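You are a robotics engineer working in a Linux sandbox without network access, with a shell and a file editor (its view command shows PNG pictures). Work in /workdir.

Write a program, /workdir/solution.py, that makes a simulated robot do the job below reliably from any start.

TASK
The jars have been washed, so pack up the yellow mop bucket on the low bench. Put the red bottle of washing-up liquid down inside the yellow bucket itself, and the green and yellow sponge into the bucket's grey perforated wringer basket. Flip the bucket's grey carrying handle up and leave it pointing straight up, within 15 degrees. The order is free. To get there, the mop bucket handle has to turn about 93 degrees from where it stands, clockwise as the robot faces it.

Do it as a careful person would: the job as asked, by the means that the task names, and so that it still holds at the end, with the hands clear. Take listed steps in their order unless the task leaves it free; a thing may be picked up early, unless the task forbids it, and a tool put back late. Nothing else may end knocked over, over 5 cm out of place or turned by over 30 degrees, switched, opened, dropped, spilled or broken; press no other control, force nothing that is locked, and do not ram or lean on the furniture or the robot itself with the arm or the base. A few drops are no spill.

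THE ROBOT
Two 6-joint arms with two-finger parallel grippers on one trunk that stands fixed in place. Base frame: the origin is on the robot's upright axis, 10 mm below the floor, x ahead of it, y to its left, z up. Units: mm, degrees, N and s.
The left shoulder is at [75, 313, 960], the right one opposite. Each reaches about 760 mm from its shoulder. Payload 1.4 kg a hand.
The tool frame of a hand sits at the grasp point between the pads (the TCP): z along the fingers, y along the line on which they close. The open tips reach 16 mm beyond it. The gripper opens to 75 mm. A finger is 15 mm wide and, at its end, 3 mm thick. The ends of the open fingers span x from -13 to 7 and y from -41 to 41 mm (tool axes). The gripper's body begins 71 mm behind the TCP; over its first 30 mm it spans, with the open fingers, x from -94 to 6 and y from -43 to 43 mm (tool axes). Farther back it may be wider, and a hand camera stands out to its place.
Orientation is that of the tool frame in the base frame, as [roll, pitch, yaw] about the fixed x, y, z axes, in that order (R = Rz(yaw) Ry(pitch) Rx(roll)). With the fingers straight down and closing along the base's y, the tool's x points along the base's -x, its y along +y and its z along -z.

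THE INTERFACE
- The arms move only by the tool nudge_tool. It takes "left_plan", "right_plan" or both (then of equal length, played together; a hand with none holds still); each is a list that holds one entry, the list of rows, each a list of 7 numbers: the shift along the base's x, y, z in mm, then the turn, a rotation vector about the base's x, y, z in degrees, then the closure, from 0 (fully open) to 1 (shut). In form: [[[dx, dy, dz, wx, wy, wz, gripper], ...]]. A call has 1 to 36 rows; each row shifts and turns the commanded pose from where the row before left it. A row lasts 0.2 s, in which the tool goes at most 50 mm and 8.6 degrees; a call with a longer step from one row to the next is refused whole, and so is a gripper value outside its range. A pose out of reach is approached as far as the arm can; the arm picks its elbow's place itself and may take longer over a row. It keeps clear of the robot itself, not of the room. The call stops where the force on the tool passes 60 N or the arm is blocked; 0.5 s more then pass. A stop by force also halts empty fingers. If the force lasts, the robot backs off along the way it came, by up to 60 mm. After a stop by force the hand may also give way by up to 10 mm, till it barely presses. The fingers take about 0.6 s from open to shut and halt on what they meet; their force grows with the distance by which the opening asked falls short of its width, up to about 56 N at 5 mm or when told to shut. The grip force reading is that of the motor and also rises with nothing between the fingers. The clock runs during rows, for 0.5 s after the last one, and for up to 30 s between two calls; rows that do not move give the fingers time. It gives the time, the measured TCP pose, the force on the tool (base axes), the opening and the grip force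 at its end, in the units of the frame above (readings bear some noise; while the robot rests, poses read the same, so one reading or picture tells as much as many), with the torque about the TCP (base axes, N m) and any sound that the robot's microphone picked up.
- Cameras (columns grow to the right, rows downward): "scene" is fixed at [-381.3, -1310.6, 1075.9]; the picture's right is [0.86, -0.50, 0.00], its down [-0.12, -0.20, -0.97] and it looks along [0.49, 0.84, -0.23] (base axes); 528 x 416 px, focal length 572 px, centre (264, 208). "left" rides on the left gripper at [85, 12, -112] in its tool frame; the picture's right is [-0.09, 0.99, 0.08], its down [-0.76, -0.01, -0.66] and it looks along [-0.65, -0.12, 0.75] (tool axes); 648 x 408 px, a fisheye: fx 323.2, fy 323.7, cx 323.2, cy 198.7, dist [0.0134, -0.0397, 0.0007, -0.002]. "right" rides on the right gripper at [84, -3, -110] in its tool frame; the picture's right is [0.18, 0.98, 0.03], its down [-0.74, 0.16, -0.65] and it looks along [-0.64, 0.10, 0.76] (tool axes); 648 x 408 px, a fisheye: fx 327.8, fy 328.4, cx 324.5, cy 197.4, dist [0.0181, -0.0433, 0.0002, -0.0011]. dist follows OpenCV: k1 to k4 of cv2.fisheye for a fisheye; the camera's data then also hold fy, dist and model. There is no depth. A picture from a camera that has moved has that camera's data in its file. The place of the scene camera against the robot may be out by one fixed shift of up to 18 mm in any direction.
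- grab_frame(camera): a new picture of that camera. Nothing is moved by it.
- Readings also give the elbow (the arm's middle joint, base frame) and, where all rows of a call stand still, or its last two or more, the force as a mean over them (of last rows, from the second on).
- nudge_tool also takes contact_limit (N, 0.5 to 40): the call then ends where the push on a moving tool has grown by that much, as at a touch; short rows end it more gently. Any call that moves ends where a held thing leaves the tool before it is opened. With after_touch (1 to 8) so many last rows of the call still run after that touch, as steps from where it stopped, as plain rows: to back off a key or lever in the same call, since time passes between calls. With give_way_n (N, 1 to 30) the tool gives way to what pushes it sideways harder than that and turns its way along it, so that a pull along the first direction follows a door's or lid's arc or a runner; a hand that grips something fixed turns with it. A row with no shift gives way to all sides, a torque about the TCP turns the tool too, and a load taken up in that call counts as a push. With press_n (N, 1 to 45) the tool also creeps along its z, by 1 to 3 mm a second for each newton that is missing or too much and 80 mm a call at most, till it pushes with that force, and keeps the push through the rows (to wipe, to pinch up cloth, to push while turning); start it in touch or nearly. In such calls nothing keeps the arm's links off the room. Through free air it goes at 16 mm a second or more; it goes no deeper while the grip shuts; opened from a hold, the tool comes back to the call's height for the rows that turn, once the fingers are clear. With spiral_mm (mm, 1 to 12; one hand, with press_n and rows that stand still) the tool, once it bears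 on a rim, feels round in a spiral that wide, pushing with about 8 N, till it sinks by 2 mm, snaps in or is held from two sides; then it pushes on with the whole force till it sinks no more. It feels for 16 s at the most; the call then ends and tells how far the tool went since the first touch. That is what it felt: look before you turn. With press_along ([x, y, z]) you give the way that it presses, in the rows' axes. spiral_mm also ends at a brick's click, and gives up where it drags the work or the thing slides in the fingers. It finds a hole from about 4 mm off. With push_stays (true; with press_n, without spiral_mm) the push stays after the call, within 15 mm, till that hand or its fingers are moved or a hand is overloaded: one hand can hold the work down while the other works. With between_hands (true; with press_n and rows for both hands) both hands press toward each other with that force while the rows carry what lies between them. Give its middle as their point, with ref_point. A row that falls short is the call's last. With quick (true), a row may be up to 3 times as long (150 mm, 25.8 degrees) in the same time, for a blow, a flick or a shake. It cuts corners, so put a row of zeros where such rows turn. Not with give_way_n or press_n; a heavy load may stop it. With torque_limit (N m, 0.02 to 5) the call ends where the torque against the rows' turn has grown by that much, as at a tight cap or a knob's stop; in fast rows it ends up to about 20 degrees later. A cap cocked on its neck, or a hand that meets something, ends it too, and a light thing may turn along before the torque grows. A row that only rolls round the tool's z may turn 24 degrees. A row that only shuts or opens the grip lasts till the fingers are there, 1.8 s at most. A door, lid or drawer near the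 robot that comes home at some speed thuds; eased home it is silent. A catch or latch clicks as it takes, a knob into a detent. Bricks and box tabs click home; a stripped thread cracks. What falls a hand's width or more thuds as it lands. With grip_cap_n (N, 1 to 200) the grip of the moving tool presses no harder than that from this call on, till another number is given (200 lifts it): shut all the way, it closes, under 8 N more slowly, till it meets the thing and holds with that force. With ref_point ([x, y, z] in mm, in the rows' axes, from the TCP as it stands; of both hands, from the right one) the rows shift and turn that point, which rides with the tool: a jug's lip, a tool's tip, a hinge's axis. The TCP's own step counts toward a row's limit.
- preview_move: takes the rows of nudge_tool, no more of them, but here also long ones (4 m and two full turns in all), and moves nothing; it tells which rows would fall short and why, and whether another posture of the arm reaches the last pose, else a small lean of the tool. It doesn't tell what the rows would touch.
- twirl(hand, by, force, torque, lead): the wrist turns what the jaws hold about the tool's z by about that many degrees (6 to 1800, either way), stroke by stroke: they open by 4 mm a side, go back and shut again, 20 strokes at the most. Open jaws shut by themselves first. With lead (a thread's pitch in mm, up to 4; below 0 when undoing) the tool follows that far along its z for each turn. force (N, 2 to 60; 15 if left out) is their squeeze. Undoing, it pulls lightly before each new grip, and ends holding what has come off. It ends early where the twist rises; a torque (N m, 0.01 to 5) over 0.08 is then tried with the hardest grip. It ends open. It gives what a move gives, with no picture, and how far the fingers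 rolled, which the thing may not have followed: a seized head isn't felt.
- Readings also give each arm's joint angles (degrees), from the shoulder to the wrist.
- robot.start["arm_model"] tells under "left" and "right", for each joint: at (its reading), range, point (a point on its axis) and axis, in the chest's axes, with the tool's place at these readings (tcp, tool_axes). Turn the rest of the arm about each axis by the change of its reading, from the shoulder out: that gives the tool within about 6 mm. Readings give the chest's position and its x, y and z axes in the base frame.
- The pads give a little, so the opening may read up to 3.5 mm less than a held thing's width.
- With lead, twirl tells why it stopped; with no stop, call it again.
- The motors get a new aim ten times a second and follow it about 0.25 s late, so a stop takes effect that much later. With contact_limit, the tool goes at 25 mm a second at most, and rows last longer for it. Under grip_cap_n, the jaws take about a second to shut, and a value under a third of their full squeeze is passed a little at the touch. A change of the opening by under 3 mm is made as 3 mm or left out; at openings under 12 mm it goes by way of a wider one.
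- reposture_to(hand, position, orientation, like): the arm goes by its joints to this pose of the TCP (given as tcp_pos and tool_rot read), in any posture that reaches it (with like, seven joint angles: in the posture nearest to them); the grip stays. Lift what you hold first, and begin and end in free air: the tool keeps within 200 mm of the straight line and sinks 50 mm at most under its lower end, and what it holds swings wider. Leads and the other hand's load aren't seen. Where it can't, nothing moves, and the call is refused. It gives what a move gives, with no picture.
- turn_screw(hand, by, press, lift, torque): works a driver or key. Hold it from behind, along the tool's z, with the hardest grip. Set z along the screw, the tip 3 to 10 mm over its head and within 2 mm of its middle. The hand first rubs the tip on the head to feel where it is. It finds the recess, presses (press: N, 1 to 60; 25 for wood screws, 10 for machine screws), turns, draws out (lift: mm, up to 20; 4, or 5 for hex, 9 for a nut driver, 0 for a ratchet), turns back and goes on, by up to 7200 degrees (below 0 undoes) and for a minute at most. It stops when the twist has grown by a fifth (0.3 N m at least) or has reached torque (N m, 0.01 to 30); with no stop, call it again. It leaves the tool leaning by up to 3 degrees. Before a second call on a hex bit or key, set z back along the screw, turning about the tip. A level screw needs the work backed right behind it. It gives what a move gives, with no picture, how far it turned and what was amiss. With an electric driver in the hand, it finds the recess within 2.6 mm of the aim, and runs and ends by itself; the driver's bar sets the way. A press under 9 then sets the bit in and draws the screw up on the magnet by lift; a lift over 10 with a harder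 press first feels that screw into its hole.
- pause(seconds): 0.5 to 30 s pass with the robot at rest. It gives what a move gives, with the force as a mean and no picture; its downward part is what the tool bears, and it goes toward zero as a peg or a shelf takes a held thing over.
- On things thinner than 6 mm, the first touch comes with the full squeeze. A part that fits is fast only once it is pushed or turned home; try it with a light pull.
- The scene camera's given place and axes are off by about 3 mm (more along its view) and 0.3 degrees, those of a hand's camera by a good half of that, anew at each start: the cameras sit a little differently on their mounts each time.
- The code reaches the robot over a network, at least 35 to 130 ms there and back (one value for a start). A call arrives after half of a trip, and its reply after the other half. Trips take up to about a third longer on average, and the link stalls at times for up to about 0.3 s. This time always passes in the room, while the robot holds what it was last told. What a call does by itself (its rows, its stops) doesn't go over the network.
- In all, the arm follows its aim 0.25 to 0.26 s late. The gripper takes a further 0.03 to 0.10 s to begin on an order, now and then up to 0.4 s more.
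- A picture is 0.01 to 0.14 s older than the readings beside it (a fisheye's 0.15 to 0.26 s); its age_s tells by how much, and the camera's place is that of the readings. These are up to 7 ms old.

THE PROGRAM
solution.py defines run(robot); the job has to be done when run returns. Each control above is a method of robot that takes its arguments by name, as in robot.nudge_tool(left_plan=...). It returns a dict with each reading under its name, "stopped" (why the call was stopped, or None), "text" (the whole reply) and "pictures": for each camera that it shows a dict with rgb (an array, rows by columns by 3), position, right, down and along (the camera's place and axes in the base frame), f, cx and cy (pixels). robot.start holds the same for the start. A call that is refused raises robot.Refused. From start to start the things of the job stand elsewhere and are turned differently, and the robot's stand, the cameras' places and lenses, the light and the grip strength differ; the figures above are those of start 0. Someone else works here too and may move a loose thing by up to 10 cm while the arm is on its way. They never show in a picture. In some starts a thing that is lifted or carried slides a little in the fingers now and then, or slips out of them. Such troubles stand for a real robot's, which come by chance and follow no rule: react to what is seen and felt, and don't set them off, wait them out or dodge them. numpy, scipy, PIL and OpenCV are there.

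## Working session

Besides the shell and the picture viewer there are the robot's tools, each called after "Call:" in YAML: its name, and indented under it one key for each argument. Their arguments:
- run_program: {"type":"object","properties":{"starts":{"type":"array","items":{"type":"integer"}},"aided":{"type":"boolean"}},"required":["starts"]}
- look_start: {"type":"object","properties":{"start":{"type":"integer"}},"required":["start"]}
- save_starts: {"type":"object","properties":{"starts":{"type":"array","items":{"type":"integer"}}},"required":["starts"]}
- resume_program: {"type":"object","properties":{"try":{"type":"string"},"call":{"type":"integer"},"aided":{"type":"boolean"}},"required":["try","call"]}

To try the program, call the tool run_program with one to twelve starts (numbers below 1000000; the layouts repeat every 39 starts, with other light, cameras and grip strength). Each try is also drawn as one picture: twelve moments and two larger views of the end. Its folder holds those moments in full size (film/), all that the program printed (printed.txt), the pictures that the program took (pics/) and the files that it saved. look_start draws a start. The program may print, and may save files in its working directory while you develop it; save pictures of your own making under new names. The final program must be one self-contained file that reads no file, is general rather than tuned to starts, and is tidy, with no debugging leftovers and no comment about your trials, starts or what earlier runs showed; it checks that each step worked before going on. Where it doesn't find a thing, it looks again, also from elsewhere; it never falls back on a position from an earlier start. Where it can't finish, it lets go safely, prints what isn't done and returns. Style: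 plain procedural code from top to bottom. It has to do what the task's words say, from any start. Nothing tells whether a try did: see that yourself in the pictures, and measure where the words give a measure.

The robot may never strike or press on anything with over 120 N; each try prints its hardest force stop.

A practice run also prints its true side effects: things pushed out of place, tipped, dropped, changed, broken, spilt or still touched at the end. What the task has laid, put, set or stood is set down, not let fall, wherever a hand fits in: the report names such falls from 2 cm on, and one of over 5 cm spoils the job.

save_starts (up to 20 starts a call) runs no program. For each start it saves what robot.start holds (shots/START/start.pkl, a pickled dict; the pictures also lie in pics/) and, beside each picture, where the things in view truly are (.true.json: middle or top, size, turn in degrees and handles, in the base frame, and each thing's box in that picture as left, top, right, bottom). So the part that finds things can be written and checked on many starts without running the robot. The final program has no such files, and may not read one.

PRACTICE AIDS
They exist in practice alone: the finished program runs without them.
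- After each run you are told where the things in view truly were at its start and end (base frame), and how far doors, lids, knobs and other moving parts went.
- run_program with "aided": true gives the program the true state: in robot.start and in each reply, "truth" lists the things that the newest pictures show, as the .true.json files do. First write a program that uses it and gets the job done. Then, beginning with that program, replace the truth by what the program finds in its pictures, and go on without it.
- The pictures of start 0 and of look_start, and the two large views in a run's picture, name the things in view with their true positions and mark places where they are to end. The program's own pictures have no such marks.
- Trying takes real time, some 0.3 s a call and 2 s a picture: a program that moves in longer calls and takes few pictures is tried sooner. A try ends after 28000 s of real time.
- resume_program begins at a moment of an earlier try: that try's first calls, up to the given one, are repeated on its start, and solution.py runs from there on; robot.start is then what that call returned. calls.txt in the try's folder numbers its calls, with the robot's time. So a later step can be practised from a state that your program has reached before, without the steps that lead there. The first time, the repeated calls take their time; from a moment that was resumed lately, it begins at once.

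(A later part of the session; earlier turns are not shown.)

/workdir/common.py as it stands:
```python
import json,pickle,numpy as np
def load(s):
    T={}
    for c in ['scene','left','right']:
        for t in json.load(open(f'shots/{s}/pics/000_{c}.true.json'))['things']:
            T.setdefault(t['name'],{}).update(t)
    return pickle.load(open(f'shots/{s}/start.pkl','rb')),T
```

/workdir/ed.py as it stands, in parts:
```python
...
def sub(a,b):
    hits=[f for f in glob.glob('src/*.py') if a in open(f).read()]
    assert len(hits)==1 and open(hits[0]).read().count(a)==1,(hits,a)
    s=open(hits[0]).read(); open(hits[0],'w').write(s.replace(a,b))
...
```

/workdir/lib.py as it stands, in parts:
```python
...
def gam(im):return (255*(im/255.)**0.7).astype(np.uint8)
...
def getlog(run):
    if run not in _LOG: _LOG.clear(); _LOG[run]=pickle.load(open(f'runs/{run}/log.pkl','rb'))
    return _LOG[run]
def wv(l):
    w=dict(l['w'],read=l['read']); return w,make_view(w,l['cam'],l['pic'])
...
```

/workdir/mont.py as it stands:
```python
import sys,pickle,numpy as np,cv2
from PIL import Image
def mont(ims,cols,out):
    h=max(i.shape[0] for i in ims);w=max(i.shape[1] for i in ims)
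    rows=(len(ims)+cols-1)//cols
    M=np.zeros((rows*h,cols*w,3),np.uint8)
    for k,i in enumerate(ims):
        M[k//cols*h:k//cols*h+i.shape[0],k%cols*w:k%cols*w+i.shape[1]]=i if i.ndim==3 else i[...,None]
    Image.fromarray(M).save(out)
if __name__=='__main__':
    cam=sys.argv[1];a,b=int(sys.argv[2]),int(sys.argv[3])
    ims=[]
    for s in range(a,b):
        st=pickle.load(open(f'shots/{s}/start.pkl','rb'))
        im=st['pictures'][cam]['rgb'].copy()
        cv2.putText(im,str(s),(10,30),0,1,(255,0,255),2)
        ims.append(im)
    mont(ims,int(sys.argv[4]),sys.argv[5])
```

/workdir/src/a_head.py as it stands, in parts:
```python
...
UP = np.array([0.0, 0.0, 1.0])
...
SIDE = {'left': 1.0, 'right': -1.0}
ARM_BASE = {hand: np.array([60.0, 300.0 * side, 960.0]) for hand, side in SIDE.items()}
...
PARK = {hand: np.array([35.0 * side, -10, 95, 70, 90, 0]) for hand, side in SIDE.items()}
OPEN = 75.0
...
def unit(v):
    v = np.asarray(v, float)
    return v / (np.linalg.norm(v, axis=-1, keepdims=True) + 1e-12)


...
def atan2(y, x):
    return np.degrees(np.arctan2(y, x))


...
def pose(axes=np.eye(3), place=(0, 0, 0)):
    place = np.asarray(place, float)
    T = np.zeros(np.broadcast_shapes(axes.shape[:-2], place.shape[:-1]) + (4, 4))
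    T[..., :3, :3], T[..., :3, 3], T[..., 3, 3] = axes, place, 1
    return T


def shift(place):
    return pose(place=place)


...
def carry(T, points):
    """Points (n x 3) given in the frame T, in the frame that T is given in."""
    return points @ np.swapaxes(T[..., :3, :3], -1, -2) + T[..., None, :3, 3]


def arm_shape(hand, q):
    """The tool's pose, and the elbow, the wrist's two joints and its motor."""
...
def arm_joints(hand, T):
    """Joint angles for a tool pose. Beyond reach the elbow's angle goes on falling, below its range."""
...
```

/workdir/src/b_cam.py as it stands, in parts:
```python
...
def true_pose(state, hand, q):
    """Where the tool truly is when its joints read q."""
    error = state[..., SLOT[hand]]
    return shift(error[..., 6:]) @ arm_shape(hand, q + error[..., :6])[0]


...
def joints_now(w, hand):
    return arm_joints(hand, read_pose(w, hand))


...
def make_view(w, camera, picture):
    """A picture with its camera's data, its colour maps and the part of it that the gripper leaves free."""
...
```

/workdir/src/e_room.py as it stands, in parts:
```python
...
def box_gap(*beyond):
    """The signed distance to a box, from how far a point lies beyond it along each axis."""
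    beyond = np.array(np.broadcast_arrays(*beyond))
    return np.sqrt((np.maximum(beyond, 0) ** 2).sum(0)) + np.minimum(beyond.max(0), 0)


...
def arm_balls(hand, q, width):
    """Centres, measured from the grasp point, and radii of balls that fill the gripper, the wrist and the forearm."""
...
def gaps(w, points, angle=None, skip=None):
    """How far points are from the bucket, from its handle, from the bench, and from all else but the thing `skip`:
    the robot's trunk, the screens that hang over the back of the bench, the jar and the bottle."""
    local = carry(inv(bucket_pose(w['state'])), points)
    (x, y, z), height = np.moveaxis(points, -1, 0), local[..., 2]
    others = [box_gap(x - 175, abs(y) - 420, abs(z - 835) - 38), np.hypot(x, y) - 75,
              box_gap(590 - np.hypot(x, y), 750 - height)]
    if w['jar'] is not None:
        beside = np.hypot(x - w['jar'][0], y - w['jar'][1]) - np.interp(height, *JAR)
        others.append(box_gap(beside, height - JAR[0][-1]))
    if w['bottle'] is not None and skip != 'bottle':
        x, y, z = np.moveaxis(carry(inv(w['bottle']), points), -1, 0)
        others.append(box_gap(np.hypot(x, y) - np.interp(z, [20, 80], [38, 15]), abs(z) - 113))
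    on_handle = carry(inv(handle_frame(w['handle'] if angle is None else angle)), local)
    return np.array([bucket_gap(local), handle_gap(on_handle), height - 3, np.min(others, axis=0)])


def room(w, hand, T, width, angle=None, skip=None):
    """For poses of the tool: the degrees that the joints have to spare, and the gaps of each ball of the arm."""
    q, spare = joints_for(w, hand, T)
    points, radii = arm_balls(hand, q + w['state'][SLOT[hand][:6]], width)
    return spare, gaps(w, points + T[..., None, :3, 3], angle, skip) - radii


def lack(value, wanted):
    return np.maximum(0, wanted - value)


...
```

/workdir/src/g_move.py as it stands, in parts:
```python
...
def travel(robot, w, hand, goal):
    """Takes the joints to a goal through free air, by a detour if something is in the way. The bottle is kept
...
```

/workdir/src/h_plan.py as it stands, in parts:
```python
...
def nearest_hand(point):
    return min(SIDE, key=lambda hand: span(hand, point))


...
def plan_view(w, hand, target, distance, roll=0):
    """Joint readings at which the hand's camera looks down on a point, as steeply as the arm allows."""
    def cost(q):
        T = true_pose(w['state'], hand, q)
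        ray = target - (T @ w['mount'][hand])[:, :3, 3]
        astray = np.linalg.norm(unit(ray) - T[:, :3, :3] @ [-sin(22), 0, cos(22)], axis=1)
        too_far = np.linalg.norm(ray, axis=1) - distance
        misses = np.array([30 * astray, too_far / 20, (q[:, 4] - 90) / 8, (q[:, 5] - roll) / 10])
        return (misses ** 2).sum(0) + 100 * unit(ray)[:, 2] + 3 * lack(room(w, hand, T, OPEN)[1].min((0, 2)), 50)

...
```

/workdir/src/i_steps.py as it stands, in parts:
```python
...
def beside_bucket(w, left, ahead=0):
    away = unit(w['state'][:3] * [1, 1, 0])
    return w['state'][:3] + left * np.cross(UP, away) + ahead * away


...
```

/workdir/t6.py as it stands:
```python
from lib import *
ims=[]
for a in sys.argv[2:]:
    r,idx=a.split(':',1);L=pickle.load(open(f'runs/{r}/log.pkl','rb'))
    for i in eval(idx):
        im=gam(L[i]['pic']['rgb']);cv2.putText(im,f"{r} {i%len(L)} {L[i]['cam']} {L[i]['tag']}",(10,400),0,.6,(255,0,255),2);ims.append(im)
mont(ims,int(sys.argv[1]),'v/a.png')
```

```bash
cd /workdir && ls && ls tries 2>/dev/null | tail -12; cat dev.py; cat lib.py | head -60; cat lg.sh sp.sh
```

```text
A.pkl
D.pkl
D2.pkl
D3.pkl
cache_bottle.pkl
cache_sponge.pkl
common.py
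dev.py
dev_drop.py
dev_lift.py
dev_resume.py
devlib.py
e1.py
e10.py
e2.py
e3.py
e4.py
e5.py
e6.py
e7.py
e8.py
e9.py
ed.py
f1.py
f2.py
f3.py
f4.py
f5.py
f6.py
f7.py
kin.py
lg.sh
lib.py
mk.sh
mont.py
pics
runs
shots
show.py
solution.py
sp.sh
src
src_v1
src_v2
src_v3
src_v4
src_v5
start0
summ.py
t1.py
t10.py
t11.py
t12.py
t13.py
t14.py
t15.py
t2.py
t20.py
t21.py
t22.py
t23.py
t24.py
t25.py
t26.py
t27.py
t28.py
t29.py
t3.py
t30.py
t31.py
t32.py
t33.py
t34.py
t35.py
t36.py
t37.py
t38.py
t39.py
t4.py
t40.py
t41.py
t42.py
t43.py
t44.py
t45.py
t46.py
t47.py
t48.py
t5.py
t6.py
t7.py
t8.py
t9.py
v
vis0.py
x_move.py
x_plan.py


# ================= DEV wrapper
import pickle as _pk, traceback as _tb, time as _time, copy as _copy, sys as _sys
class _Spy:
    def __init__(s, robot):
        s.r=robot; s.start=robot.start; s.Refused=robot.Refused; s.log=[]; s.calls=[]; s.last=dict(robot.start); s.truth={}; s.w=None
        s.note(robot.start)
        for c,p in robot.start['pictures'].items(): s.pic(c,p)
    def note(s,r):
        for t in r.get('truth') or []: s.truth.setdefault(t['name'],{}).update(t)
    def pic(s,c,p):
        st=[f.name for f in _tb.extract_stack() if f.name not in('call','wrapped','pic','grab','look','run','attempt','<module>') and not f.name.startswith('_run')]
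        s.log.append(dict(tag=f"c{len(s.calls)} {'/'.join(st[-2:])}",cam=c,pic=p,truth=_copy.deepcopy(s.truth),w=s.w and _copy.deepcopy({k:v for k,v in s.w.items() if k!='read'}),read={k:v for k,v in s.last.items() if k not in('pictures','truth','text')}))
    def __getattr__(s,name):
        def call(**kw):
            r=getattr(s.r,name)(**kw); s.last.update(r); s.note(r)
            s.calls.append((name,kw,{k:v for k,v in r.items() if k!='pictures'}))
            if name=='grab_frame': s.pic(kw['camera'],r['pictures'][kw['camera']])
            else:
                x=[l for l in r['text'].splitlines() if not l.startswith(('t:','left_','right_','chest','left joints allow','right joints allow','stops so far','stopped','hardest'))]
                if x: print('!',len(s.calls)-1,' / '.join(x))
            return r
        return call
def _tt(n):
    t=SPY.truth.get({'bottle':'washing-up liquid'}.get(n,n))
    if not t: return np.zeros(3),0,0
    if n=='bottle': return np.array(t['centre']),t['yaw'],t['tilt']
    c=np.array(t['corners'])[:,:2];d=max([c[1]-c[0],c[2]-c[1]],key=np.linalg.norm)
    return np.array(t['centre']),atan2(d[1],d[0]),t['top_z']-t['centre'][2]
def _e(n,P):
    if P is None: return 'None'
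    c,y,t=_tt(n); return f"{P[:3,3]-c} dyaw {(atan2(P[1,0],P[0,0])-y+90)%180-90:.0f} tilt {np.degrees(np.arccos(np.clip(P[2,2],-1,1))):.0f}/{t}"
def _B(w):
    hd=SPY.truth.get('mop bucket handle')
    return f"B {w['state'][:3]-hd['pivot']+246*UP} {hd['pivot'][:2]} {hd['now']}" if hd else f"B {w['state'][:4]}"
def _h(w,h): return f"{h[0]} lag {lag(w,h)} w {w['read'][h+'_width']} {w['read'][h+'_grasp_force']}"
def _P(*a): print(f"[{len(SPY.log)-1} c{len(SPY.calls)} t{SPY.last['t']:.0f}]",*a)
def _hook(name,after,before=None):
    f=globals()[name]
    def wrapped(*a,**k):
        if before: before(*a,**k)
        r=f(*a,**k)
        if after: after(r,*a,**k)
        return r
    globals()[name]=wrapped
_M={}
_hook('make_view',lambda r,w,*a:setattr(SPY,'w',w))
_hook('fit_thing',lambda r,*a:_M.update(m=round(r[1],2)))
_hook('optimise',lambda r,*a:_M.update(p=r[0],c=round(r[1],1)))
_hook('spot_thing',lambda r,w,v,n:_P('spot',n,v['camera'],_e(n,r),_M.get('m'),_B(w)))
_hook('refit_thing',lambda r,w,v,n,*a:_P('refit',n,r,_M.get('m'),'was',_e(n,w[n]),_B(w)))
_hook('spot_jar',lambda r,*a:_P('jar',r,SPY.truth.get('jar lid',{}).get('centre')))
_hook('search_bucket',lambda r,w,v:print('SEARCH' if len(SPY.log)>3 else 'search',len(SPY.log)-1,r,w['state'][:4]-_M['s'],_B(w)),lambda w,v:_M.update(s=w['state'][:4].copy()))
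_hook('plan_grasp',lambda r,w,h,n:_P('plan',n,h,np.round(r[1:],1),'q',joints_for(w,h,r[0])[0].round(),'held',(inv(r[0])@w[n])[:3,3].round()))
_hook('plan_place',lambda r,w,h,n:_P('place',round(r[1],1),_M['p'],_h(w,h),f"W {w[h]['weight']:.1f}",_e(n,tool_pose(w,h)@w['held'])))
_hook('plan_push',lambda r,w,h,s,d,*a:_P('push',h,carry(inv(bucket_pose(w['state'])),s[None])[0].round(),round(r[0]),_M['p'].round(1)))
_hook('plan_wipe',lambda r,w,h,s:_P('wipe',h,round(r[0]),_M['p'].round(),round(span(h,_tt('sponge')[0]))))
def _iou(r,a,b):
    z=outline(b,[carry(inv(b['mount']),vec(*np.meshgrid([-45,45],[-35,35],[-30,45])).reshape(-1,3))])*b['free']
    f,s=(cv2.morphologyEx(sponge_coloured(v)*z,cv2.MORPH_OPEN,np.ones((15,15)))>0 for v in(a,b));_P('along',r,f.sum(),s.sum(),round((f&s).sum()/((f|s).sum()+1),2),'z',round(_tt('sponge')[0][2]-SPY.w['state'][2]))
_hook('sponge_comes_along',_iou)
_hook('plan_drag',lambda r,w,h,s:_P('push',h,'[drag]',round(r[0]),_M['p'].round()))
_hook('plan_hoist',lambda r,w,h:_P('standup',h,round(r[0]),_M['p'].round(),round(span(h,r[1][0,:3,3]))))
_hook('spot_swivel',lambda r,w,v:_P('swivel',_M['p'],_M['m'],_e('bottle',tool_pose(w,v['camera'])@r)))
_hook('plan_handle',lambda r,w,h:_P('plan_handle',h,round(r[0],1),r[1].round()))
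_hook('spot_handle',lambda r,w,v:print('handle',np.round(r),_B(w)))
_hook('is_packed',lambda r,rb,w,n:_M.pop('ip') and _P('packed',n,r,carry(inv(bucket_pose(w['state'])),_tt(n)[0][None])[0],_tt(n)[2],_B(w)),lambda rb,w,n:_M.update(ip=n in w['carrier']))
_hook('slide_bucket',lambda r,rb,w,s:print('drawn',s,w['state'][:3]-w['home'],round(w['state'][3]),_B(w)))
def _grip(r,rb,w,h,width,*a):
    fn=_sys._getframe(2).f_code.co_name
    if fn in('take_hold','set_down','stand_up','drag'): rb.grab_frame(camera=h); _P('grip',fn,_h(w,h),_B(w))
_hook('set_grip',_grip)
_hook('settle',lambda r,rb,w,h:np.linalg.norm(lag(w,h))>5 and _P('  settle',_h(w,h),round(w[h]['weight'],1)))
def _sl(r,rb,w,h,*a):
    fn=_sys._getframe(2).f_code.co_name
    if fn in('move_in','haul'): fn=_sys._getframe(3).f_code.co_name
    if fn!='slide': _P('  mv',fn,_h(w,h),_e(w['holding'][1],tool_pose(w,h)@w['held']) if w['holding'] else '',_B(w))
_hook('slide',_sl);_hook('follow',lambda r,rb,w,h,*a:_sys._getframe(2).f_code.co_name in('slide','travel','settle') or _P('  fl',_sys._getframe(2).f_code.co_name,_h(w,h),_B(w)))
_run=run
def run(robot):
    global SPY
    np.set_printoptions(precision=1,suppress=True,linewidth=200)
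    SPY=_Spy(robot)
    import io,contextlib
    buf=io.StringIO()
    with contextlib.redirect_stdout(buf):
        try: _run(SPY)
        except Exception: print('CRASH',_tb.format_exc()[-900:].replace('\n','\nCRASH '))
    open('full.txt','w').write(buf.getvalue())
    print(*[l[:90] for l in buf.getvalue().splitlines() if l.startswith(('Mishap','CRASH','{','Not','Done','!'))][-12:],sep='\n')
    _pk.dump(SPY.log,open('log.pkl','wb')); _pk.dump(SPY.calls,open('calls.pkl','wb'))
import pickle,glob,sys,time,os
from common import *
from mont import mont
SRC=''.join(open(f).read() for f in sorted(glob.glob('src/*.py')))
exec(SRC)
from vis0 import truepose
np.set_printoptions(precision=2,suppress=True,linewidth=220)
def replay(run,upto=99):
    L=pickle.load(open(run+'/log.pkl','rb'))[:upto]
    w=dict(read=L[0]['read'],mount={},state=np.r_[500,0,385,np.zeros(25)],cov=first_covariance(),handle=93.)
    V=[make_view(w,l['cam'],l['pic']) for l in L[:3]];search_bucket(w,V)
    for l in L[3:]:
        w['read']=l['read'];V.append(make_view(w,l['cam'],l['pic']));track_bucket(w,V[-1])
    return w,V,L
def gam(im):return (255*(im/255.)**0.7).astype(np.uint8)
_LOG={}
def getlog(run):
    if run not in _LOG: _LOG.clear(); _LOG[run]=pickle.load(open(f'runs/{run}/log.pkl','rb'))
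    return _LOG[run]
def wv(l):
    w=dict(l['w'],read=l['read']); return w,make_view(w,l['cam'],l['pic'])
def tpose(l,n):
    t=l['truth'][{'bottle':'washing-up liquid'}.get(n,n)]
    if n=='bottle': return shift(t['centre'])@turn(t['yaw']*UP),t['tilt']
    c=np.array(t['corners'])[:,:2];d=max([c[1]-c[0],c[2]-c[1]],key=np.linalg.norm)
    return shift(t['centre'])@turn(atan2(d[1],d[0])*UP),t['top_z']-t['centre'][2]
def crop(w,v,n,T,size=320,text='',img=None):
    C=inv(camera_pose(w['state'],v))@T
    P=[project(v,carry(C,p)) for _,p in thing_solids(n)]
    A=np.vstack(P);s=size*.7/np.ptp(A,axis=0).max();o=size/2-s*(A.max(0)+A.min(0))/2
    im=cv2.warpAffine(gam(v['rgb']) if img is None else img,np.c_[s*np.eye(2),o],(size,size))
    for p in P: cv2.polylines(im,[cv2.convexHull(np.round(16*(s*p+o)).astype(np.int32))],True,(0,255,255),1,16,4)
    cv2.putText(im,text,(4,size-6),0,.45,(255,0,255),1);return im
# lg.sh run from to [grep -v pattern]
sed -n "$2,$3p" runs/$1/full.txt | sed 's/  */ /g; s/\[ /[/g; s/ \]/]/g; s/\.0\b//g' | cut -c1-160
# sp.sh run pattern count : log from first match, brief
n=$(grep -n "$2" runs/$1/full.txt | head -1 | cut -d: -f1); sh lg.sh $1 $n 9999 | sed 's/ B \[.*//; s/ c[0-9]* t[0-9]*\]/]/; s/\. / /g; s/\.\]/]/g' | grep -v -E "${4:-NONE}" | head -$3
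```

```bash
cd /workdir && export OMP_NUM_THREADS=1 OPENBLAS_NUM_THREADS=1 && cat > t50.py <<'E'
from lib import *
for r in sorted(glob.glob('runs/*/calls.pkl')):
    try: C=pickle.load(open(r,'rb'))
    except Exception as e: continue
    n=0
    for i,(name,kw,rep) in enumerate(C):
        if rep.get('stopped') and "body" in rep['stopped'] or "meet the" in rep.get('text',''):
            h='left' if 'left_plan' in kw else 'right'
            n+=1
            if n>2: break
            print(r[5:-10],i,h,rep.get(h+'_tcp_pos'),rep.get(h+'_tool_rot'),rep.get(h+'_joint angles'),rep['stopped'])
E
python t50.py; grep -v "^left_\|^right_" runs/041_start128/printed.txt | head -5
```

```text
039_start128 7 left [146.8, 484.2, 859.0] [-166.8, 18.1, -100.5] [-75.4, -17.6, 0.0, 148.5, 30.1, 78.1, 4.0] None
041_start128 23 left [184.1, 420.4, 862.8] [157.3, -18.9, -105.0] [-42.5, 20.9, 0.0, 118.6, 68.3, 99.5, 31.1] None
041_start128 26 left [180.8, 422.2, 859.7] [157.0, -25.4, -104.1] [-44.9, 26.4, 0.0, 115.4, 71.2, 97.6, 28.0] None
Mishap: a pose is out of reach
! 39 left hand out of reach, approached as far as the arm can: row 2 (row 2: the arm would
Mishap: a pose is out of reach
! 42 left hand out of reach, approached as far as the arm can: row 2 (row 2: the arm would
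Mishap: a pose is out of reach
```

```bash
cd /workdir && export OMP_NUM_THREADS=1 OPENBLAS_NUM_THREADS=1 && cat > t51.py <<'E'
from lib import *
for r,idx in (('039_start128',[7]),('041_start128',[23,26])):
    C=pickle.load(open(f'runs/{r}/calls.pkl','rb'))
    for i in idx:
        name,kw,rep=C[i]
        print(r,i,len(kw['left_plan'][0]),[l for l in rep['text'].splitlines() if 'meet' in l][0][:600])
        T=pose(Rotation.from_euler('xyz',rep['left_tool_rot'],degrees=True).as_matrix(),rep['left_tcp_pos'])
        q=arm_joints('left',T); print(q, np.array(arm_shape('left',q)[1]))
        print('cam',carry(T,np.array([[85,12,-112.],[0,41,16],[0,-41,16],[-94,43,-71],[-94,-43,-71]])))
E
python t51.py; sh lg.sh 041_start128 1 14
```

```text
039_start128 7 26 left hand out of reach, approached as far as the arm can: row 8 (row 8: the arm would meet the robot's body; short by 17.0 mm and 4.0 degrees)
[ 75.32 -17.56 148.44  30.14 101.87  -4.06] [[  44.89  242.31 1211.7 ]
 [ 101.76  459.45 1096.73]
 [ 107.86  482.73 1026.75]
 [ 121.76  535.79 1045.61]]
cam [[ 89.42 379.08 933.63]
 [112.56 498.43 835.29]
 [189.99 478.16 853.09]
 [102.62 564.52 944.57]
 [183.83 543.26 963.24]]
041_start128 23 36 left hand out of reach, approached as far as the arm can: row 21 (row 21: the arm would meet the robot's body; short by 32.0 mm and 4.0 degrees)
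[ 42.47  20.9  118.59  68.27  80.52 -31.05] [[ 144.22  377.09 1206.63]
 [ 295.24  515.31 1059.35]
 [ 269.82  492.04  993.87]
 [ 307.67  526.69  966.85]]
cam [[203.39 368.18 992.47]
 [141.69 432.12 863.8 ]
 [212.11 402.64 833.87]
 [202.15 535.16 910.02]
 [276.   504.24 878.62]]
041_start128 26 20 left hand out of reach, approached as far as the arm can: row 5 (row 5: the arm would meet the robot's body; short by 3.0 mm and 5.0 degrees)
[ 44.87  26.37 115.37  71.25  82.46 -28.01] [[ 157.26  396.83 1196.54]
 [ 298.15  537.09 1041.35]
 [ 269.59  508.66  979.28]
 [ 304.07  542.98  947.7 ]]
cam [[205.09 384.6  993.53]
 [138.27 433.45 860.87]
 [208.13 401.74 831.92]
 [198.59 541.62 893.6 ]
 [271.86 508.35 863.24]]
search 2 True [-133. 386.6 -6.3 236.8] B [-2. -1.4 4.7] [369, 388] 93
[5 c7 t14] jar [816. -2. 378.7] None
[7 c12 t31] spot bottle left None None B [0.3 -0.6 3.5] [369, 388] 93
[8 c15 t45] jar [816. 6. 377.4] [829, 9, 791]
[10 c20 t61] spot sponge right [-0. -20. 6.] dyaw 1 tilt 0/16 0.58 B [-0.2 -1.1 3.] [369, 388] 93
handle [91. 4.] B [-0.2 -1.1 3.] [369, 388] 93
! 23 left hand out of reach, approached as far as the arm can: row 21 (row 21: the arm would meet the robot's body; short by 32 mm and 4 degrees)
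Mishap: a pose is out of reach
! 26 left hand out of reach, approached as far as the arm can: row 5 (row 5: the arm would meet the robot's body; short by 3 mm and 5 degrees)
Mishap: a pose is out of reach
! 29 left hand out of reach, approached as far as the arm can: row 4 (row 4: the arm would meet the robot's body; short by 2 mm and 3 degrees)
Mishap: a pose is out of reach
! 32 left hand out of reach, approached as far as the arm can: row 3 (row 3: the arm would meet the robot's body; short by 3 mm and 3 degrees)
Mishap: a pose is out of reach
```

View /workdir/start0/pics/000_scene.png

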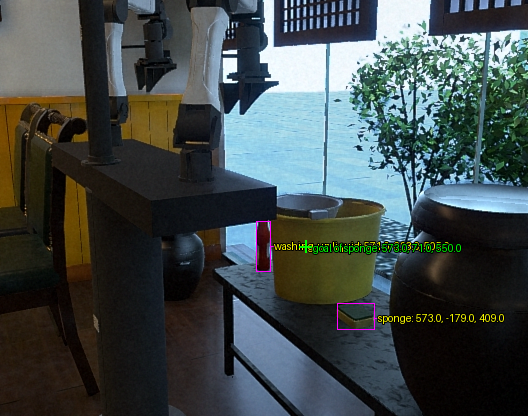

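```bash
cd /workdir && export OMP_NUM_THREADS=1 OPENBLAS_NUM_THREADS=1 && cat > t52.py <<'E'
from lib import *
L=getlog('041_start128')
for i,l in enumerate(L[:16]): print(i,l['tag'],l['cam'],l['w'] and l['w']['left'].get('goal'), l['w'] and l['w']['bottle'] is not None)
w,v=wv(L[13])
print(w['state'][10:19])
q=plan_view(w,'left',beside_bucket(w,280),660); T=true_pose(w['state'],'left',q)
print(q,T[:3,3],room(w,'left',T,75)[1].min(-1), arm_shape('left',q)[0][:3,3])
q=plan_view(w,'left',beside_bucket(w,280),680); T=true_pose(w['state'],'left',q)
print(q,T[:3,3],room(w,'left',T,75)[1].min(-1))
def follow(robot,w,hand,Q,sp):
    T=true_pose(w['state'],hand,Q)
    for q,t,g in zip(Q,T,room(w,hand,T,75)[1].min(-1).T): print(q.round(),t[:3,3].round(),g.round())
travel(None,w,'left',plan_view(w,'left',beside_bucket(w,280),660))
E
python t52.py
```

```text
0 c0 __init__ scene None None
1 c0 __init__ right None None
2 c0 __init__ left None None
3 c3 free_hands scene [78.32 19.14 95.13 66.25 89.5  78.12] False
4 c6 survey/inspect left [ 93.05   4.18 140.6   37.97 100.11   5.15] False
5 c7 survey/inspect scene [ 93.05   4.18 140.6   37.97 100.11   5.15] False
6 c9 survey/calibrate left [ 18.31 -10.   131.18  48.02  97.28 -83.94] False
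7 c12 survey/calibrate left [  4.28  23.54 111.05  49.05  79.43  79.1 ] False
8 c15 survey/inspect right [ 35. -10.  95.  70.  90.   0.] False
9 c17 survey/calibrate right [ 35. -10.  95.  70.  90.   0.] False
10 c20 survey/calibrate right [ 35. -10.  95.  70.  90.   0.] False
11 c21 free_hands scene [ 35. -10.  95.  70.  90.   0.] False
12 c26 free_hands scene [ 42.47  20.9  118.59  68.27  80.52 -31.05] False
13 c29 free_hands scene [ 44.87  26.37 115.37  71.25  82.46 -28.01] False
14 c32 free_hands scene [ 44.75  26.42 115.33  71.32  82.51 -28.  ] False
15 c35 free_hands scene [ 44.76  26.44 115.3   71.36  82.58 -27.88] False
[ 0.29 -0.07 -0.68  0.47 -0.49 -1.57 -0.45 -0.27  0.98]
[ 94.2   66.41  59.79  81.99 103.72  -1.48] [ 72.64 648.91 786.16] [258.18 265.33 382.25  50.01] [ 75.2  647.09 782.63]
[ 94.2   66.39  59.84  82.   103.82  -1.91] [ 73.25 648.8  786.3 ] [257.94 265.12 382.48  50.  ]Traceback (most recent call last):
  File "/workdir/t52.py", line 13, in <module>
    travel(None,w,'left',plan_view(w,'left',beside_bucket(w,280),660))
    ~~~~~~^^^^^^^^^^^^^^^^^^^^^^^^^^^^^^^^^^^^^^^^^^^^^^^^^^^^^^^^^^^^
  File "<string>", line 916, in travel
  File "<string>", line 806, in follow
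  File "<string>", line 780, in send
AttributeError: 'NoneType' object has no attribute 'nudge_tool'
```

```bash
cd /workdir && export OMP_NUM_THREADS=1 OPENBLAS_NUM_THREADS=1 && cat > t52.py <<'E'
from lib import *
import lib
L=getlog('041_start128')
w,v=wv(L[11])
def follow(robot,w,hand,Q,sp):
    T=true_pose(w['state'],hand,Q)
    for q,t,g in zip(Q,T,room(w,hand,T,75)[1].min(-1).T): print(q.round(),t[:3,3].round(),g[3].round())
lib.follow=follow
travel(None,w,'left',plan_view(w,'left',beside_bucket(w,280),660))
E
python t52.py; python t6.py 3 '041_start128:[4,12,0]'
```

```text
[ 34. -10.  99.  70.  94.   4.] [ 280.  443. 1048.] -14.0
[ 34. -10. 103.  70.  97.   8.] [ 275.  427. 1029.] -5.0
[ 33. -11. 107.  70. 101.  11.] [ 268.  410. 1011.] -2.0
[ 32. -11. 112.  70. 104.  15.] [261. 393. 994.] 2.0
[ 32. -11. 116.  70. 108.  19.] [252. 376. 979.] 8.0
[ 31. -11. 120.  70. 112.  23.] [243. 358. 964.] 15.0
[ 30. -11. 124.  70. 115.  26.] [232. 341. 952.] 26.0
[ 30. -11. 128.  69. 119.  30.] [221. 323. 940.] 44.0
[ 32.  -3. 127.  65. 114.  30.] [229. 353. 914.] 42.0
[ 35.   5. 125.  60. 109.  30.] [232. 381. 885.] 19.0
[ 37.  14. 124.  56. 104.  30.] [230. 408. 853.] 18.0
[ 40.  22. 122.  51.  99.  31.] [223. 432. 820.] 31.0
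[ 42.  31. 121.  47.  94.  31.] [211. 452. 785.] 39.0
[ 45.  39. 119.  42.  89.  31.] [194. 469. 750.] 36.0
[ 47.  48. 118.  38.  84.  31.] [172. 480. 715.] 38.0
[ 50.  56. 117.  33.  79.  31.] [147. 486. 681.] 44.0
[ 55.  57. 109.  39.  82.  27.] [150. 506. 685.] 54.0
[ 61.  59. 102.  45.  85.  24.] [150. 528. 692.] 53.0
[66. 60. 95. 51. 88. 20.] [146. 551. 702.] 54.0
[72. 61. 88. 57. 91. 16.] [138. 573. 714.] 54.0
[78. 63. 81. 64. 94. 12.] [125. 595. 729.] 54.0
[83. 64. 74. 70. 97.  9.] [109. 615. 746.] 53.0
[ 89.  65.  67.  76. 100.   5.] [ 90. 633. 764.] 52.0
[ 94.  66.  60.  82. 103.   1.] [ 67. 648. 785.] 50.0
```

View /workdir/v/a.png

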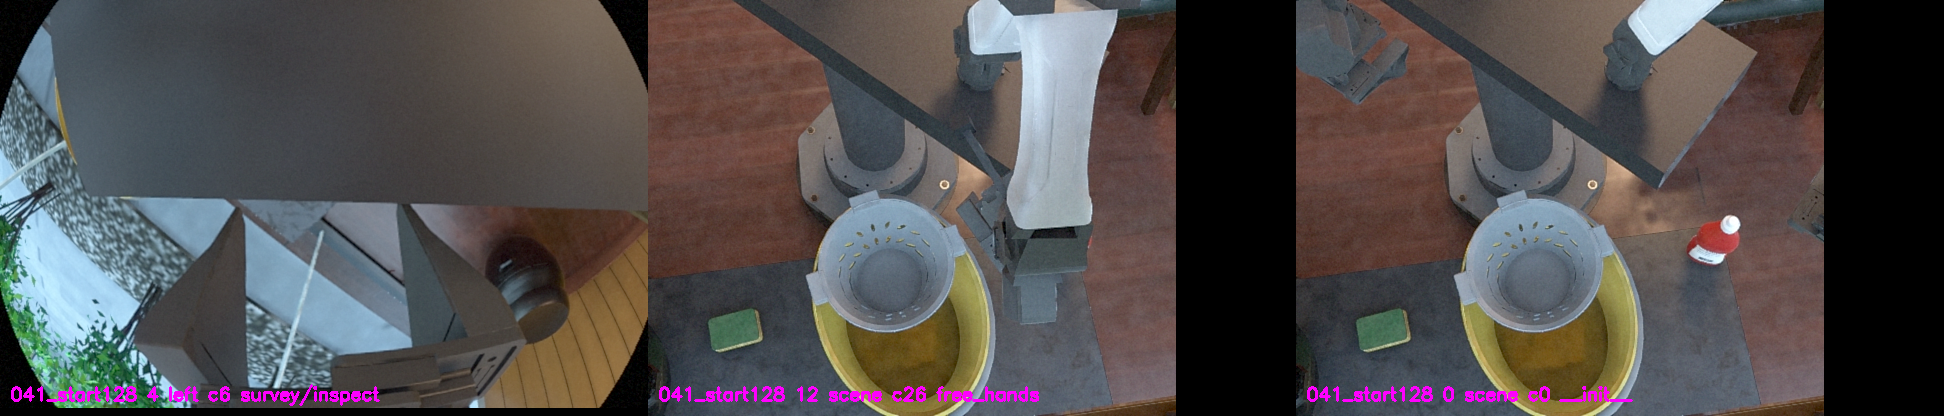

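```bash
cd /workdir && cat t31.py | head -30; cat common.py | head -30; python - <<'E'
import json,glob
f=sorted(glob.glob('/workdir/shots/11/*/*.true.json')+glob.glob('/workdir/shots/11/*.true.json'))
print(f)
print(str(json.load(open(f[-1])))[:1500])
E
```

```text
from lib import *
np.set_printoptions(precision=0)
for run in sorted(os.path.basename(p) for a in sys.argv[1:] for p in glob.glob('runs/'+a)):
    L=getlog(run)
    for i,l in enumerate(L):
        if 'set_down' in l['tag'] and l['read'][l['cam']+'_width']>60:
            z0=l['truth']['mop bucket handle']['pivot'][2]-246+157
            w,v=wv(l);T=tool_pose(w,l['cam']);j=min(k for k in range(i,len(L)) if 'inspect' in L[k]['tag'] or k==len(L)-1)
            A,B=tpose(l,'sponge')[0],tpose(L[j],'sponge')[0]
            print(run,f"tilt {np.degrees(np.arcsin(abs(T[2,1]))):.0f} tcp {T[2,3]-z0:.0f} bel {w['sponge'][2,3]-w['state'][2]-157:.0f}",round(A[2,3]-z0),(inv(T)@A)[:3,3],'skew',round(np.degrees(np.arcsin(T[:3,1]@A[:3,0]))),'then',(B-A)[:3,3],round((turn_between(A,B)[2]+90)%180-90))
import json,pickle,numpy as np
def load(s):
    T={}
    for c in ['scene','left','right']:
        for t in json.load(open(f'shots/{s}/pics/000_{c}.true.json'))['things']:
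            T.setdefault(t['name'],{}).update(t)
    return pickle.load(open(f'shots/{s}/start.pkl','rb')),T
['/workdir/shots/11/pics/000_left.true.json', '/workdir/shots/11/pics/000_right.true.json', '/workdir/shots/11/pics/000_scene.true.json']
{'time_s': 0.0, 'things': [{'name': 'washing-up liquid', 'centre': [46.0, 557.0, 487.0], 'size': [78.0, 50.0, 225.0], 'yaw': -70.0, 'tilt': 0, 'foot_top_z': [374.0, 599.0], 'box': [153, 192, 173, 268]}, {'name': 'sponge', 'centre': [585.0, 127.0, 390.0], 'corners': [[639.0, 123.0, 377.0], [568.0, 178.0, 377.0], [531.0, 130.0, 377.0], [602.0, 75.0, 391.0]], 'top_z': 406.0, 'box': [332, 338, 390, 387]}, {'name': 'mop bucket', 'top': [334.0, 334.0, 531.0], 'size': [91.0, 91.0], 'yaw': -123.0}, {'name': 'mop bucket handle', 'centre': [291.0, 438.0, 615.0], 'handles': [[249.0, 466.0, 613.0]], 'moves': 'turns', 'axis': [-0.54, -0.84, 0.0], 'pivot': [369.0, 388.0, 620.0], 'now': 93.0, 'shut_open': [93.0, -93.0], 'box': [188, 210, 209, 230]}]}
```

```bash
cd /workdir && export OMP_NUM_THREADS=1 OPENBLAS_NUM_THREADS=1 && cp -r src src_v6 && cat > t53.py <<'E'
from lib import *
import lib
np.set_printoptions(precision=0)
def trunk(P):
    x,y,z=np.moveaxis(P,-1,0)
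    return np.array([box_gap(x-175,abs(y)-420,abs(z-835)-38),box_gap(np.hypot(x-60,abs(y)-300)-45,z-1000,870-z)])
def follow(robot,w,hand,Q,sp):
    Q=np.vstack([np.linspace(a,b,4)[1:] for a,b in zip([w[hand]['goal'],*Q],Q)])
    P,r=arm_balls(hand,Q,75); P=P+arm_shape(hand,Q)[0][:,None,:3,3]
    w['g']=(trunk(P)-r).min((1,2)); w[hand]['goal']=Q[-1]
lib.follow=follow
def mk(s):
    S,T=load(s); h=T['mop bucket handle']; p=np.array(h['pivot'])-246*UP
    d=np.array(T['mop bucket']['top'])-p if 'mop bucket' in T else np.array(h['axis'])
    w=dict(read=S,mount={},state=np.r_[p,atan2(d[1],d[0]),np.zeros(24)],handle=93,jar=np.array(T['jar lid']['centre']) if 'jar lid' in T else None,bottle=None,sponge=None,holding=None,held=pose())
    for c in SIDE: make_view(w,c,S['pictures'][c]); w[c]=dict(goal=joints_now(w,c))
    return w,T
if __name__=='__main__':
  for s in eval(sys.argv[1]):
    try: w,T=mk(s)
    except KeyError: print(s,'no truth'); continue
    out=[]
    def go(tag,h,q,target=None):
        try: travel(None,w,h,q)
        except RuntimeError: out.append(f'{tag}:NOWAY'); w[h]['goal']=q; return
        if w['g'].min()<28: out.append(f"{tag}:{w['g']}")
        if target is not None:
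            e=(arm_shape(h,q)[0]@w['mount'][h])[:3,3]; k=np.linspace(.05,.6,12)[:,None]
            a=(trunk(e+k*(target-e))[0]/k[:,0]).min()
            if a<130: out.append(f'{tag}:sight{a:.0f}')
    def view(tag,h,t,d,r=0): go(tag,h,plan_view(w,h,t,d,r),t)
    for h in SIDE:
        view('S'+h[0],h,beside_bucket(w,280*SIDE[h]),680)
        for roll,d in((-80,480),(80,400)): view(f'C{h[0]}{roll}',h,w['state'][:3]+200*UP,d,roll)
        go('P',h,PARK[h])
        t=beside_bucket(w,280*SIDE[h]); hh=nearest_hand(t); view('F'+hh[0],hh,t,660); go('FP',hh,PARK[hh])
    for n in('washing-up liquid','sponge'):
        if n in T:
            t=np.array(T[n]['centre']); h=nearest_hand(t)
            if n!='sponge': w['bottle']=shift(t); t=t+60*UP
            view(n[:4],h,t,290); go(n[:4]+'P',h,PARK[h])
    print(s,*out,flush=True)
E
(python t53.py 'range(0,39,2)' > /tmp/a.txt 2>&1 & python t53.py 'range(1,39,2)' > /tmp/b.txt 2>&1; wait); sort -n /tmp/a.txt /tmp/b.txt | grep ' '
```

```text
11 FP:[21. 48.]
```

```bash
cd /workdir && export OMP_NUM_THREADS=1 OPENBLAS_NUM_THREADS=1 && cat ed.py && python - <<'E'
from ed import *
sub('''    the robot's trunk, the screens that hang over the back of the bench, the jar and the bottle."""''','''    the robot's trunk and shoulders, the screens that hang over the back of the bench, the jar and the bottle."""''')
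sub('''    others = [box_gap(x - 175, abs(y) - 420, abs(z - 835) - 38), np.hypot(x, y) - 75,
              box_gap(590''','''    others = [box_gap(x - 175, abs(y) - 420, abs(z - 835) - 38) - 15, np.hypot(x, y) - 75,
              box_gap(np.hypot(x - ARM_BASE['left'][0], abs(y) - ARM_BASE['left'][1]) - 55, abs(z - 935) - 65),
              box_gap(590''')
sub('''        ray = target - (T @ w['mount'][hand])[:, :3, 3]
''','''        ray = target - (T @ w['mount'][hand])[:, :3, 3]
        hidden = sum(lack(gaps(w, target - (1 - share) * ray)[3], 200 * share) for share in (0.1, 0.2, 0.3))
''')
sub('''        return (misses ** 2).sum(0) + 100 * unit(ray)[:, 2] + 3 * lack(room(w, hand, T, OPEN)[1].min((0, 2)), 50)''',
'''        cramped = lack(room(w, hand, T, OPEN)[1].min((0, 2)), 50)
        return (misses ** 2).sum(0) + 100 * unit(ray)[:, 2] + hidden + 3 * cramped''')
E
cat >> t53.py <<'E'
E
sed -i "s/    for c in SIDE: make_view/    if len(sys.argv)>2: w['state'][10:28]=np.random.multivariate_normal(np.zeros(28),first_covariance())[10:]; w['state'][:3]+=np.random.normal(0,5,3)\n    for c in SIDE: make_view/" t53.py
sed -i "s/    def view(tag,h,t,d,r=0): go(tag,h,plan_view(w,h,t,d,r),t)/    def view(tag,h,t,d,r=0):\n        q=plan_view(w,h,t,d,r); go(tag,h,q,t)\n        if len(sys.argv)>2 and tag in('Sl','wash'): out.append(str(q))/" t53.py
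(python t53.py '[11]*6' r > /tmp/a.txt 2>&1 & python t53.py '[11]*6' r > /tmp/b.txt 2>&1; wait); sort -n /tmp/a.txt /tmp/b.txt | grep ' '
```

```text
import glob
def sub(a,b):
    hits=[f for f in glob.glob('src/*.py') if a in open(f).read()]
    assert len(hits)==1 and open(hits[0]).read().count(a)==1,(hits,a)
    s=open(hits[0]).read(); open(hits[0],'w').write(s.replace(a,b))
def func(name,new):
    f,=[f for f in glob.glob('src/*.py') if f'\ndef {name}(' in open(f).read()]
    s=open(f).read(); i=s.index(f'\ndef {name}(')+1; j=s.find('\n\n\n',i); j=len(s.rstrip('\n')) if j<0 else j
    open(f,'w').write(s[:i]+new.strip('\n')+s[j:] if new else s[:i]+s[j+3:])
11 [ 93.  67.  58.  82. 100.  -3.] Fl:NOWAY FP:NOWAY wash:[23. 57.] [93. 62. 86. 57. 89. -1.]
11 [ 93.  67.  58.  82. 101.  -3.] Fl:NOWAY FP:NOWAY wash:[26. 37.] [93. 61. 91. 50. 89. -1.] washP:[30. 23.]
11 [ 94.  68.  57.  82. 104.  -1.] FP:NOWAY [89. 62. 87. 53. 90. -0.]
11 [ 95.  63.  62.  82. 105.  -2.] FP:[35. 27.] [92. 60. 89. 54. 91.  1.]
11 [ 95.  64.  63.  82. 105.  -2.] FP:[21. 74.] [90. 61. 89. 54. 91.  0.]
11 [ 95.  65.  62.  82. 100.  -3.] [93. 60. 89. 54. 88. -1.]
11 [ 95.  68.  57.  82. 101.  -3.] [94. 62. 89. 51. 89. -1.]
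11 [ 95.  68.  57.  82. 104.  -2.] Fl:NOWAY FP:NOWAY [91. 62. 86. 55. 90.  0.]
11 [ 96.  66.  60.  82. 101.  -3.] [89. 60. 88. 53. 88. -1.]
11 [ 96.  68.  60.  82. 105.  -2.] [88. 63. 87. 54. 90.  0.]
11 [44. 66. 58. 82. 77.  0.] Fl:NOWAY [93. 60. 89. 51. 90. -0.]
11 [45. 66. 62. 82. 82.  0.] [91. 62. 85. 56. 92.  1.]
```

```bash
cd /workdir && export OMP_NUM_THREADS=1 OPENBLAS_NUM_THREADS=1 && cat mont.py | head -12; cat > t54.py <<'E'
from lib import *
np.set_printoptions(precision=0)
ims=[]
for s in range(39):
    S,T=load(s);p=S['pictures']['scene']
    h=T.get('mop bucket handle');j=T.get('jar lid')
    b=np.array(h['pivot'][:2])
    o=f"{s} |b| {np.linalg.norm(b):.0f} dir {atan2(b[1],b[0]):.0f}"
    if j: j=np.array(j['centre'][:2]);n=unit([b[1]-j[1],j[0]-b[0]]);o+=f" n {atan2(n[1],n[0]):.0f} d {n@b:.0f} bj {np.linalg.norm(b-j):.0f}"
    print(o,end=' | ')
    if p['along'][2]>-0.45:
        im=cv2.resize(gam(p['rgb']),None,fx=.75,fy=.75);cv2.putText(im,str(s),(4,300),0,.7,(255,0,255),2);ims.append(im)
print(len(ims))
ims=ims[:12]
while len(ims)%4: ims.append(ims[0]*0)
cv2.imwrite('v/a.png',np.vstack([np.hstack(ims[i:i+4]) for i in range(0,len(ims),4)])[...,::-1])
E
python t54.py
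```

```text
import sys,pickle,numpy as np,cv2
from PIL import Image
def mont(ims,cols,out):
    h=max(i.shape[0] for i in ims);w=max(i.shape[1] for i in ims)
    rows=(len(ims)+cols-1)//cols
    M=np.zeros((rows*h,cols*w,3),np.uint8)
    for k,i in enumerate(ims):
        M[k//cols*h:k//cols*h+i.shape[0],k%cols*w:k%cols*w+i.shape[1]]=i if i.ndim==3 else i[...,None]
    Image.fromarray(M).save(out)
if __name__=='__main__':
    cam=sys.argv[1];a,b=int(sys.argv[2]),int(sys.argv[3])
    ims=[]
0 |b| 637 dir 5 | 1 |b| 574 dir 3 n -4 d 569 bj 532 | 2 |b| 568 dir 11 | 3 |b| 528 dir 9 | 4 |b| 529 dir 5 | 5 |b| 624 dir 24 | 6 |b| 550 dir 22 | 7 |b| 511 dir 15 | 8 |b| 501 dir -3 | 9 |b| 535 dir 7 | 10 |b| 572 dir 16 | 11 |b| 535 dir 46 | 12 |b| 551 dir 10 | 13 |b| 529 dir 8 | 14 |b| 548 dir 4 | 15 |b| 533 dir -5 n 2 d 529 bj 507 | 16 |b| 504 dir 9 | 17 |b| 593 dir 13 | 18 |b| 478 dir 10 | 19 |b| 566 dir 4 | 20 |b| 571 dir -0 | 21 |b| 540 dir 16 | 22 |b| 606 dir 11 | 23 |b| 544 dir -2 n -0 d 544 bj 480 | 24 |b| 507 dir -10 | 25 |b| 551 dir 14 | 26 |b| 520 dir 15 | 27 |b| 541 dir 1 | 28 |b| 556 dir 5 | 29 |b| 549 dir -2 | 30 |b| 569 dir -2 | 31 |b| 555 dir 10 | 32 |b| 582 dir 5 | 33 |b| 619 dir 9 | 34 |b| 559 dir 8 n -6 d 543 bj 528 | 35 |b| 560 dir 7 | 36 |b| 525 dir 6 | 37 |b| 613 dir 7 | 38 |b| 571 dir 3 | 18
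```

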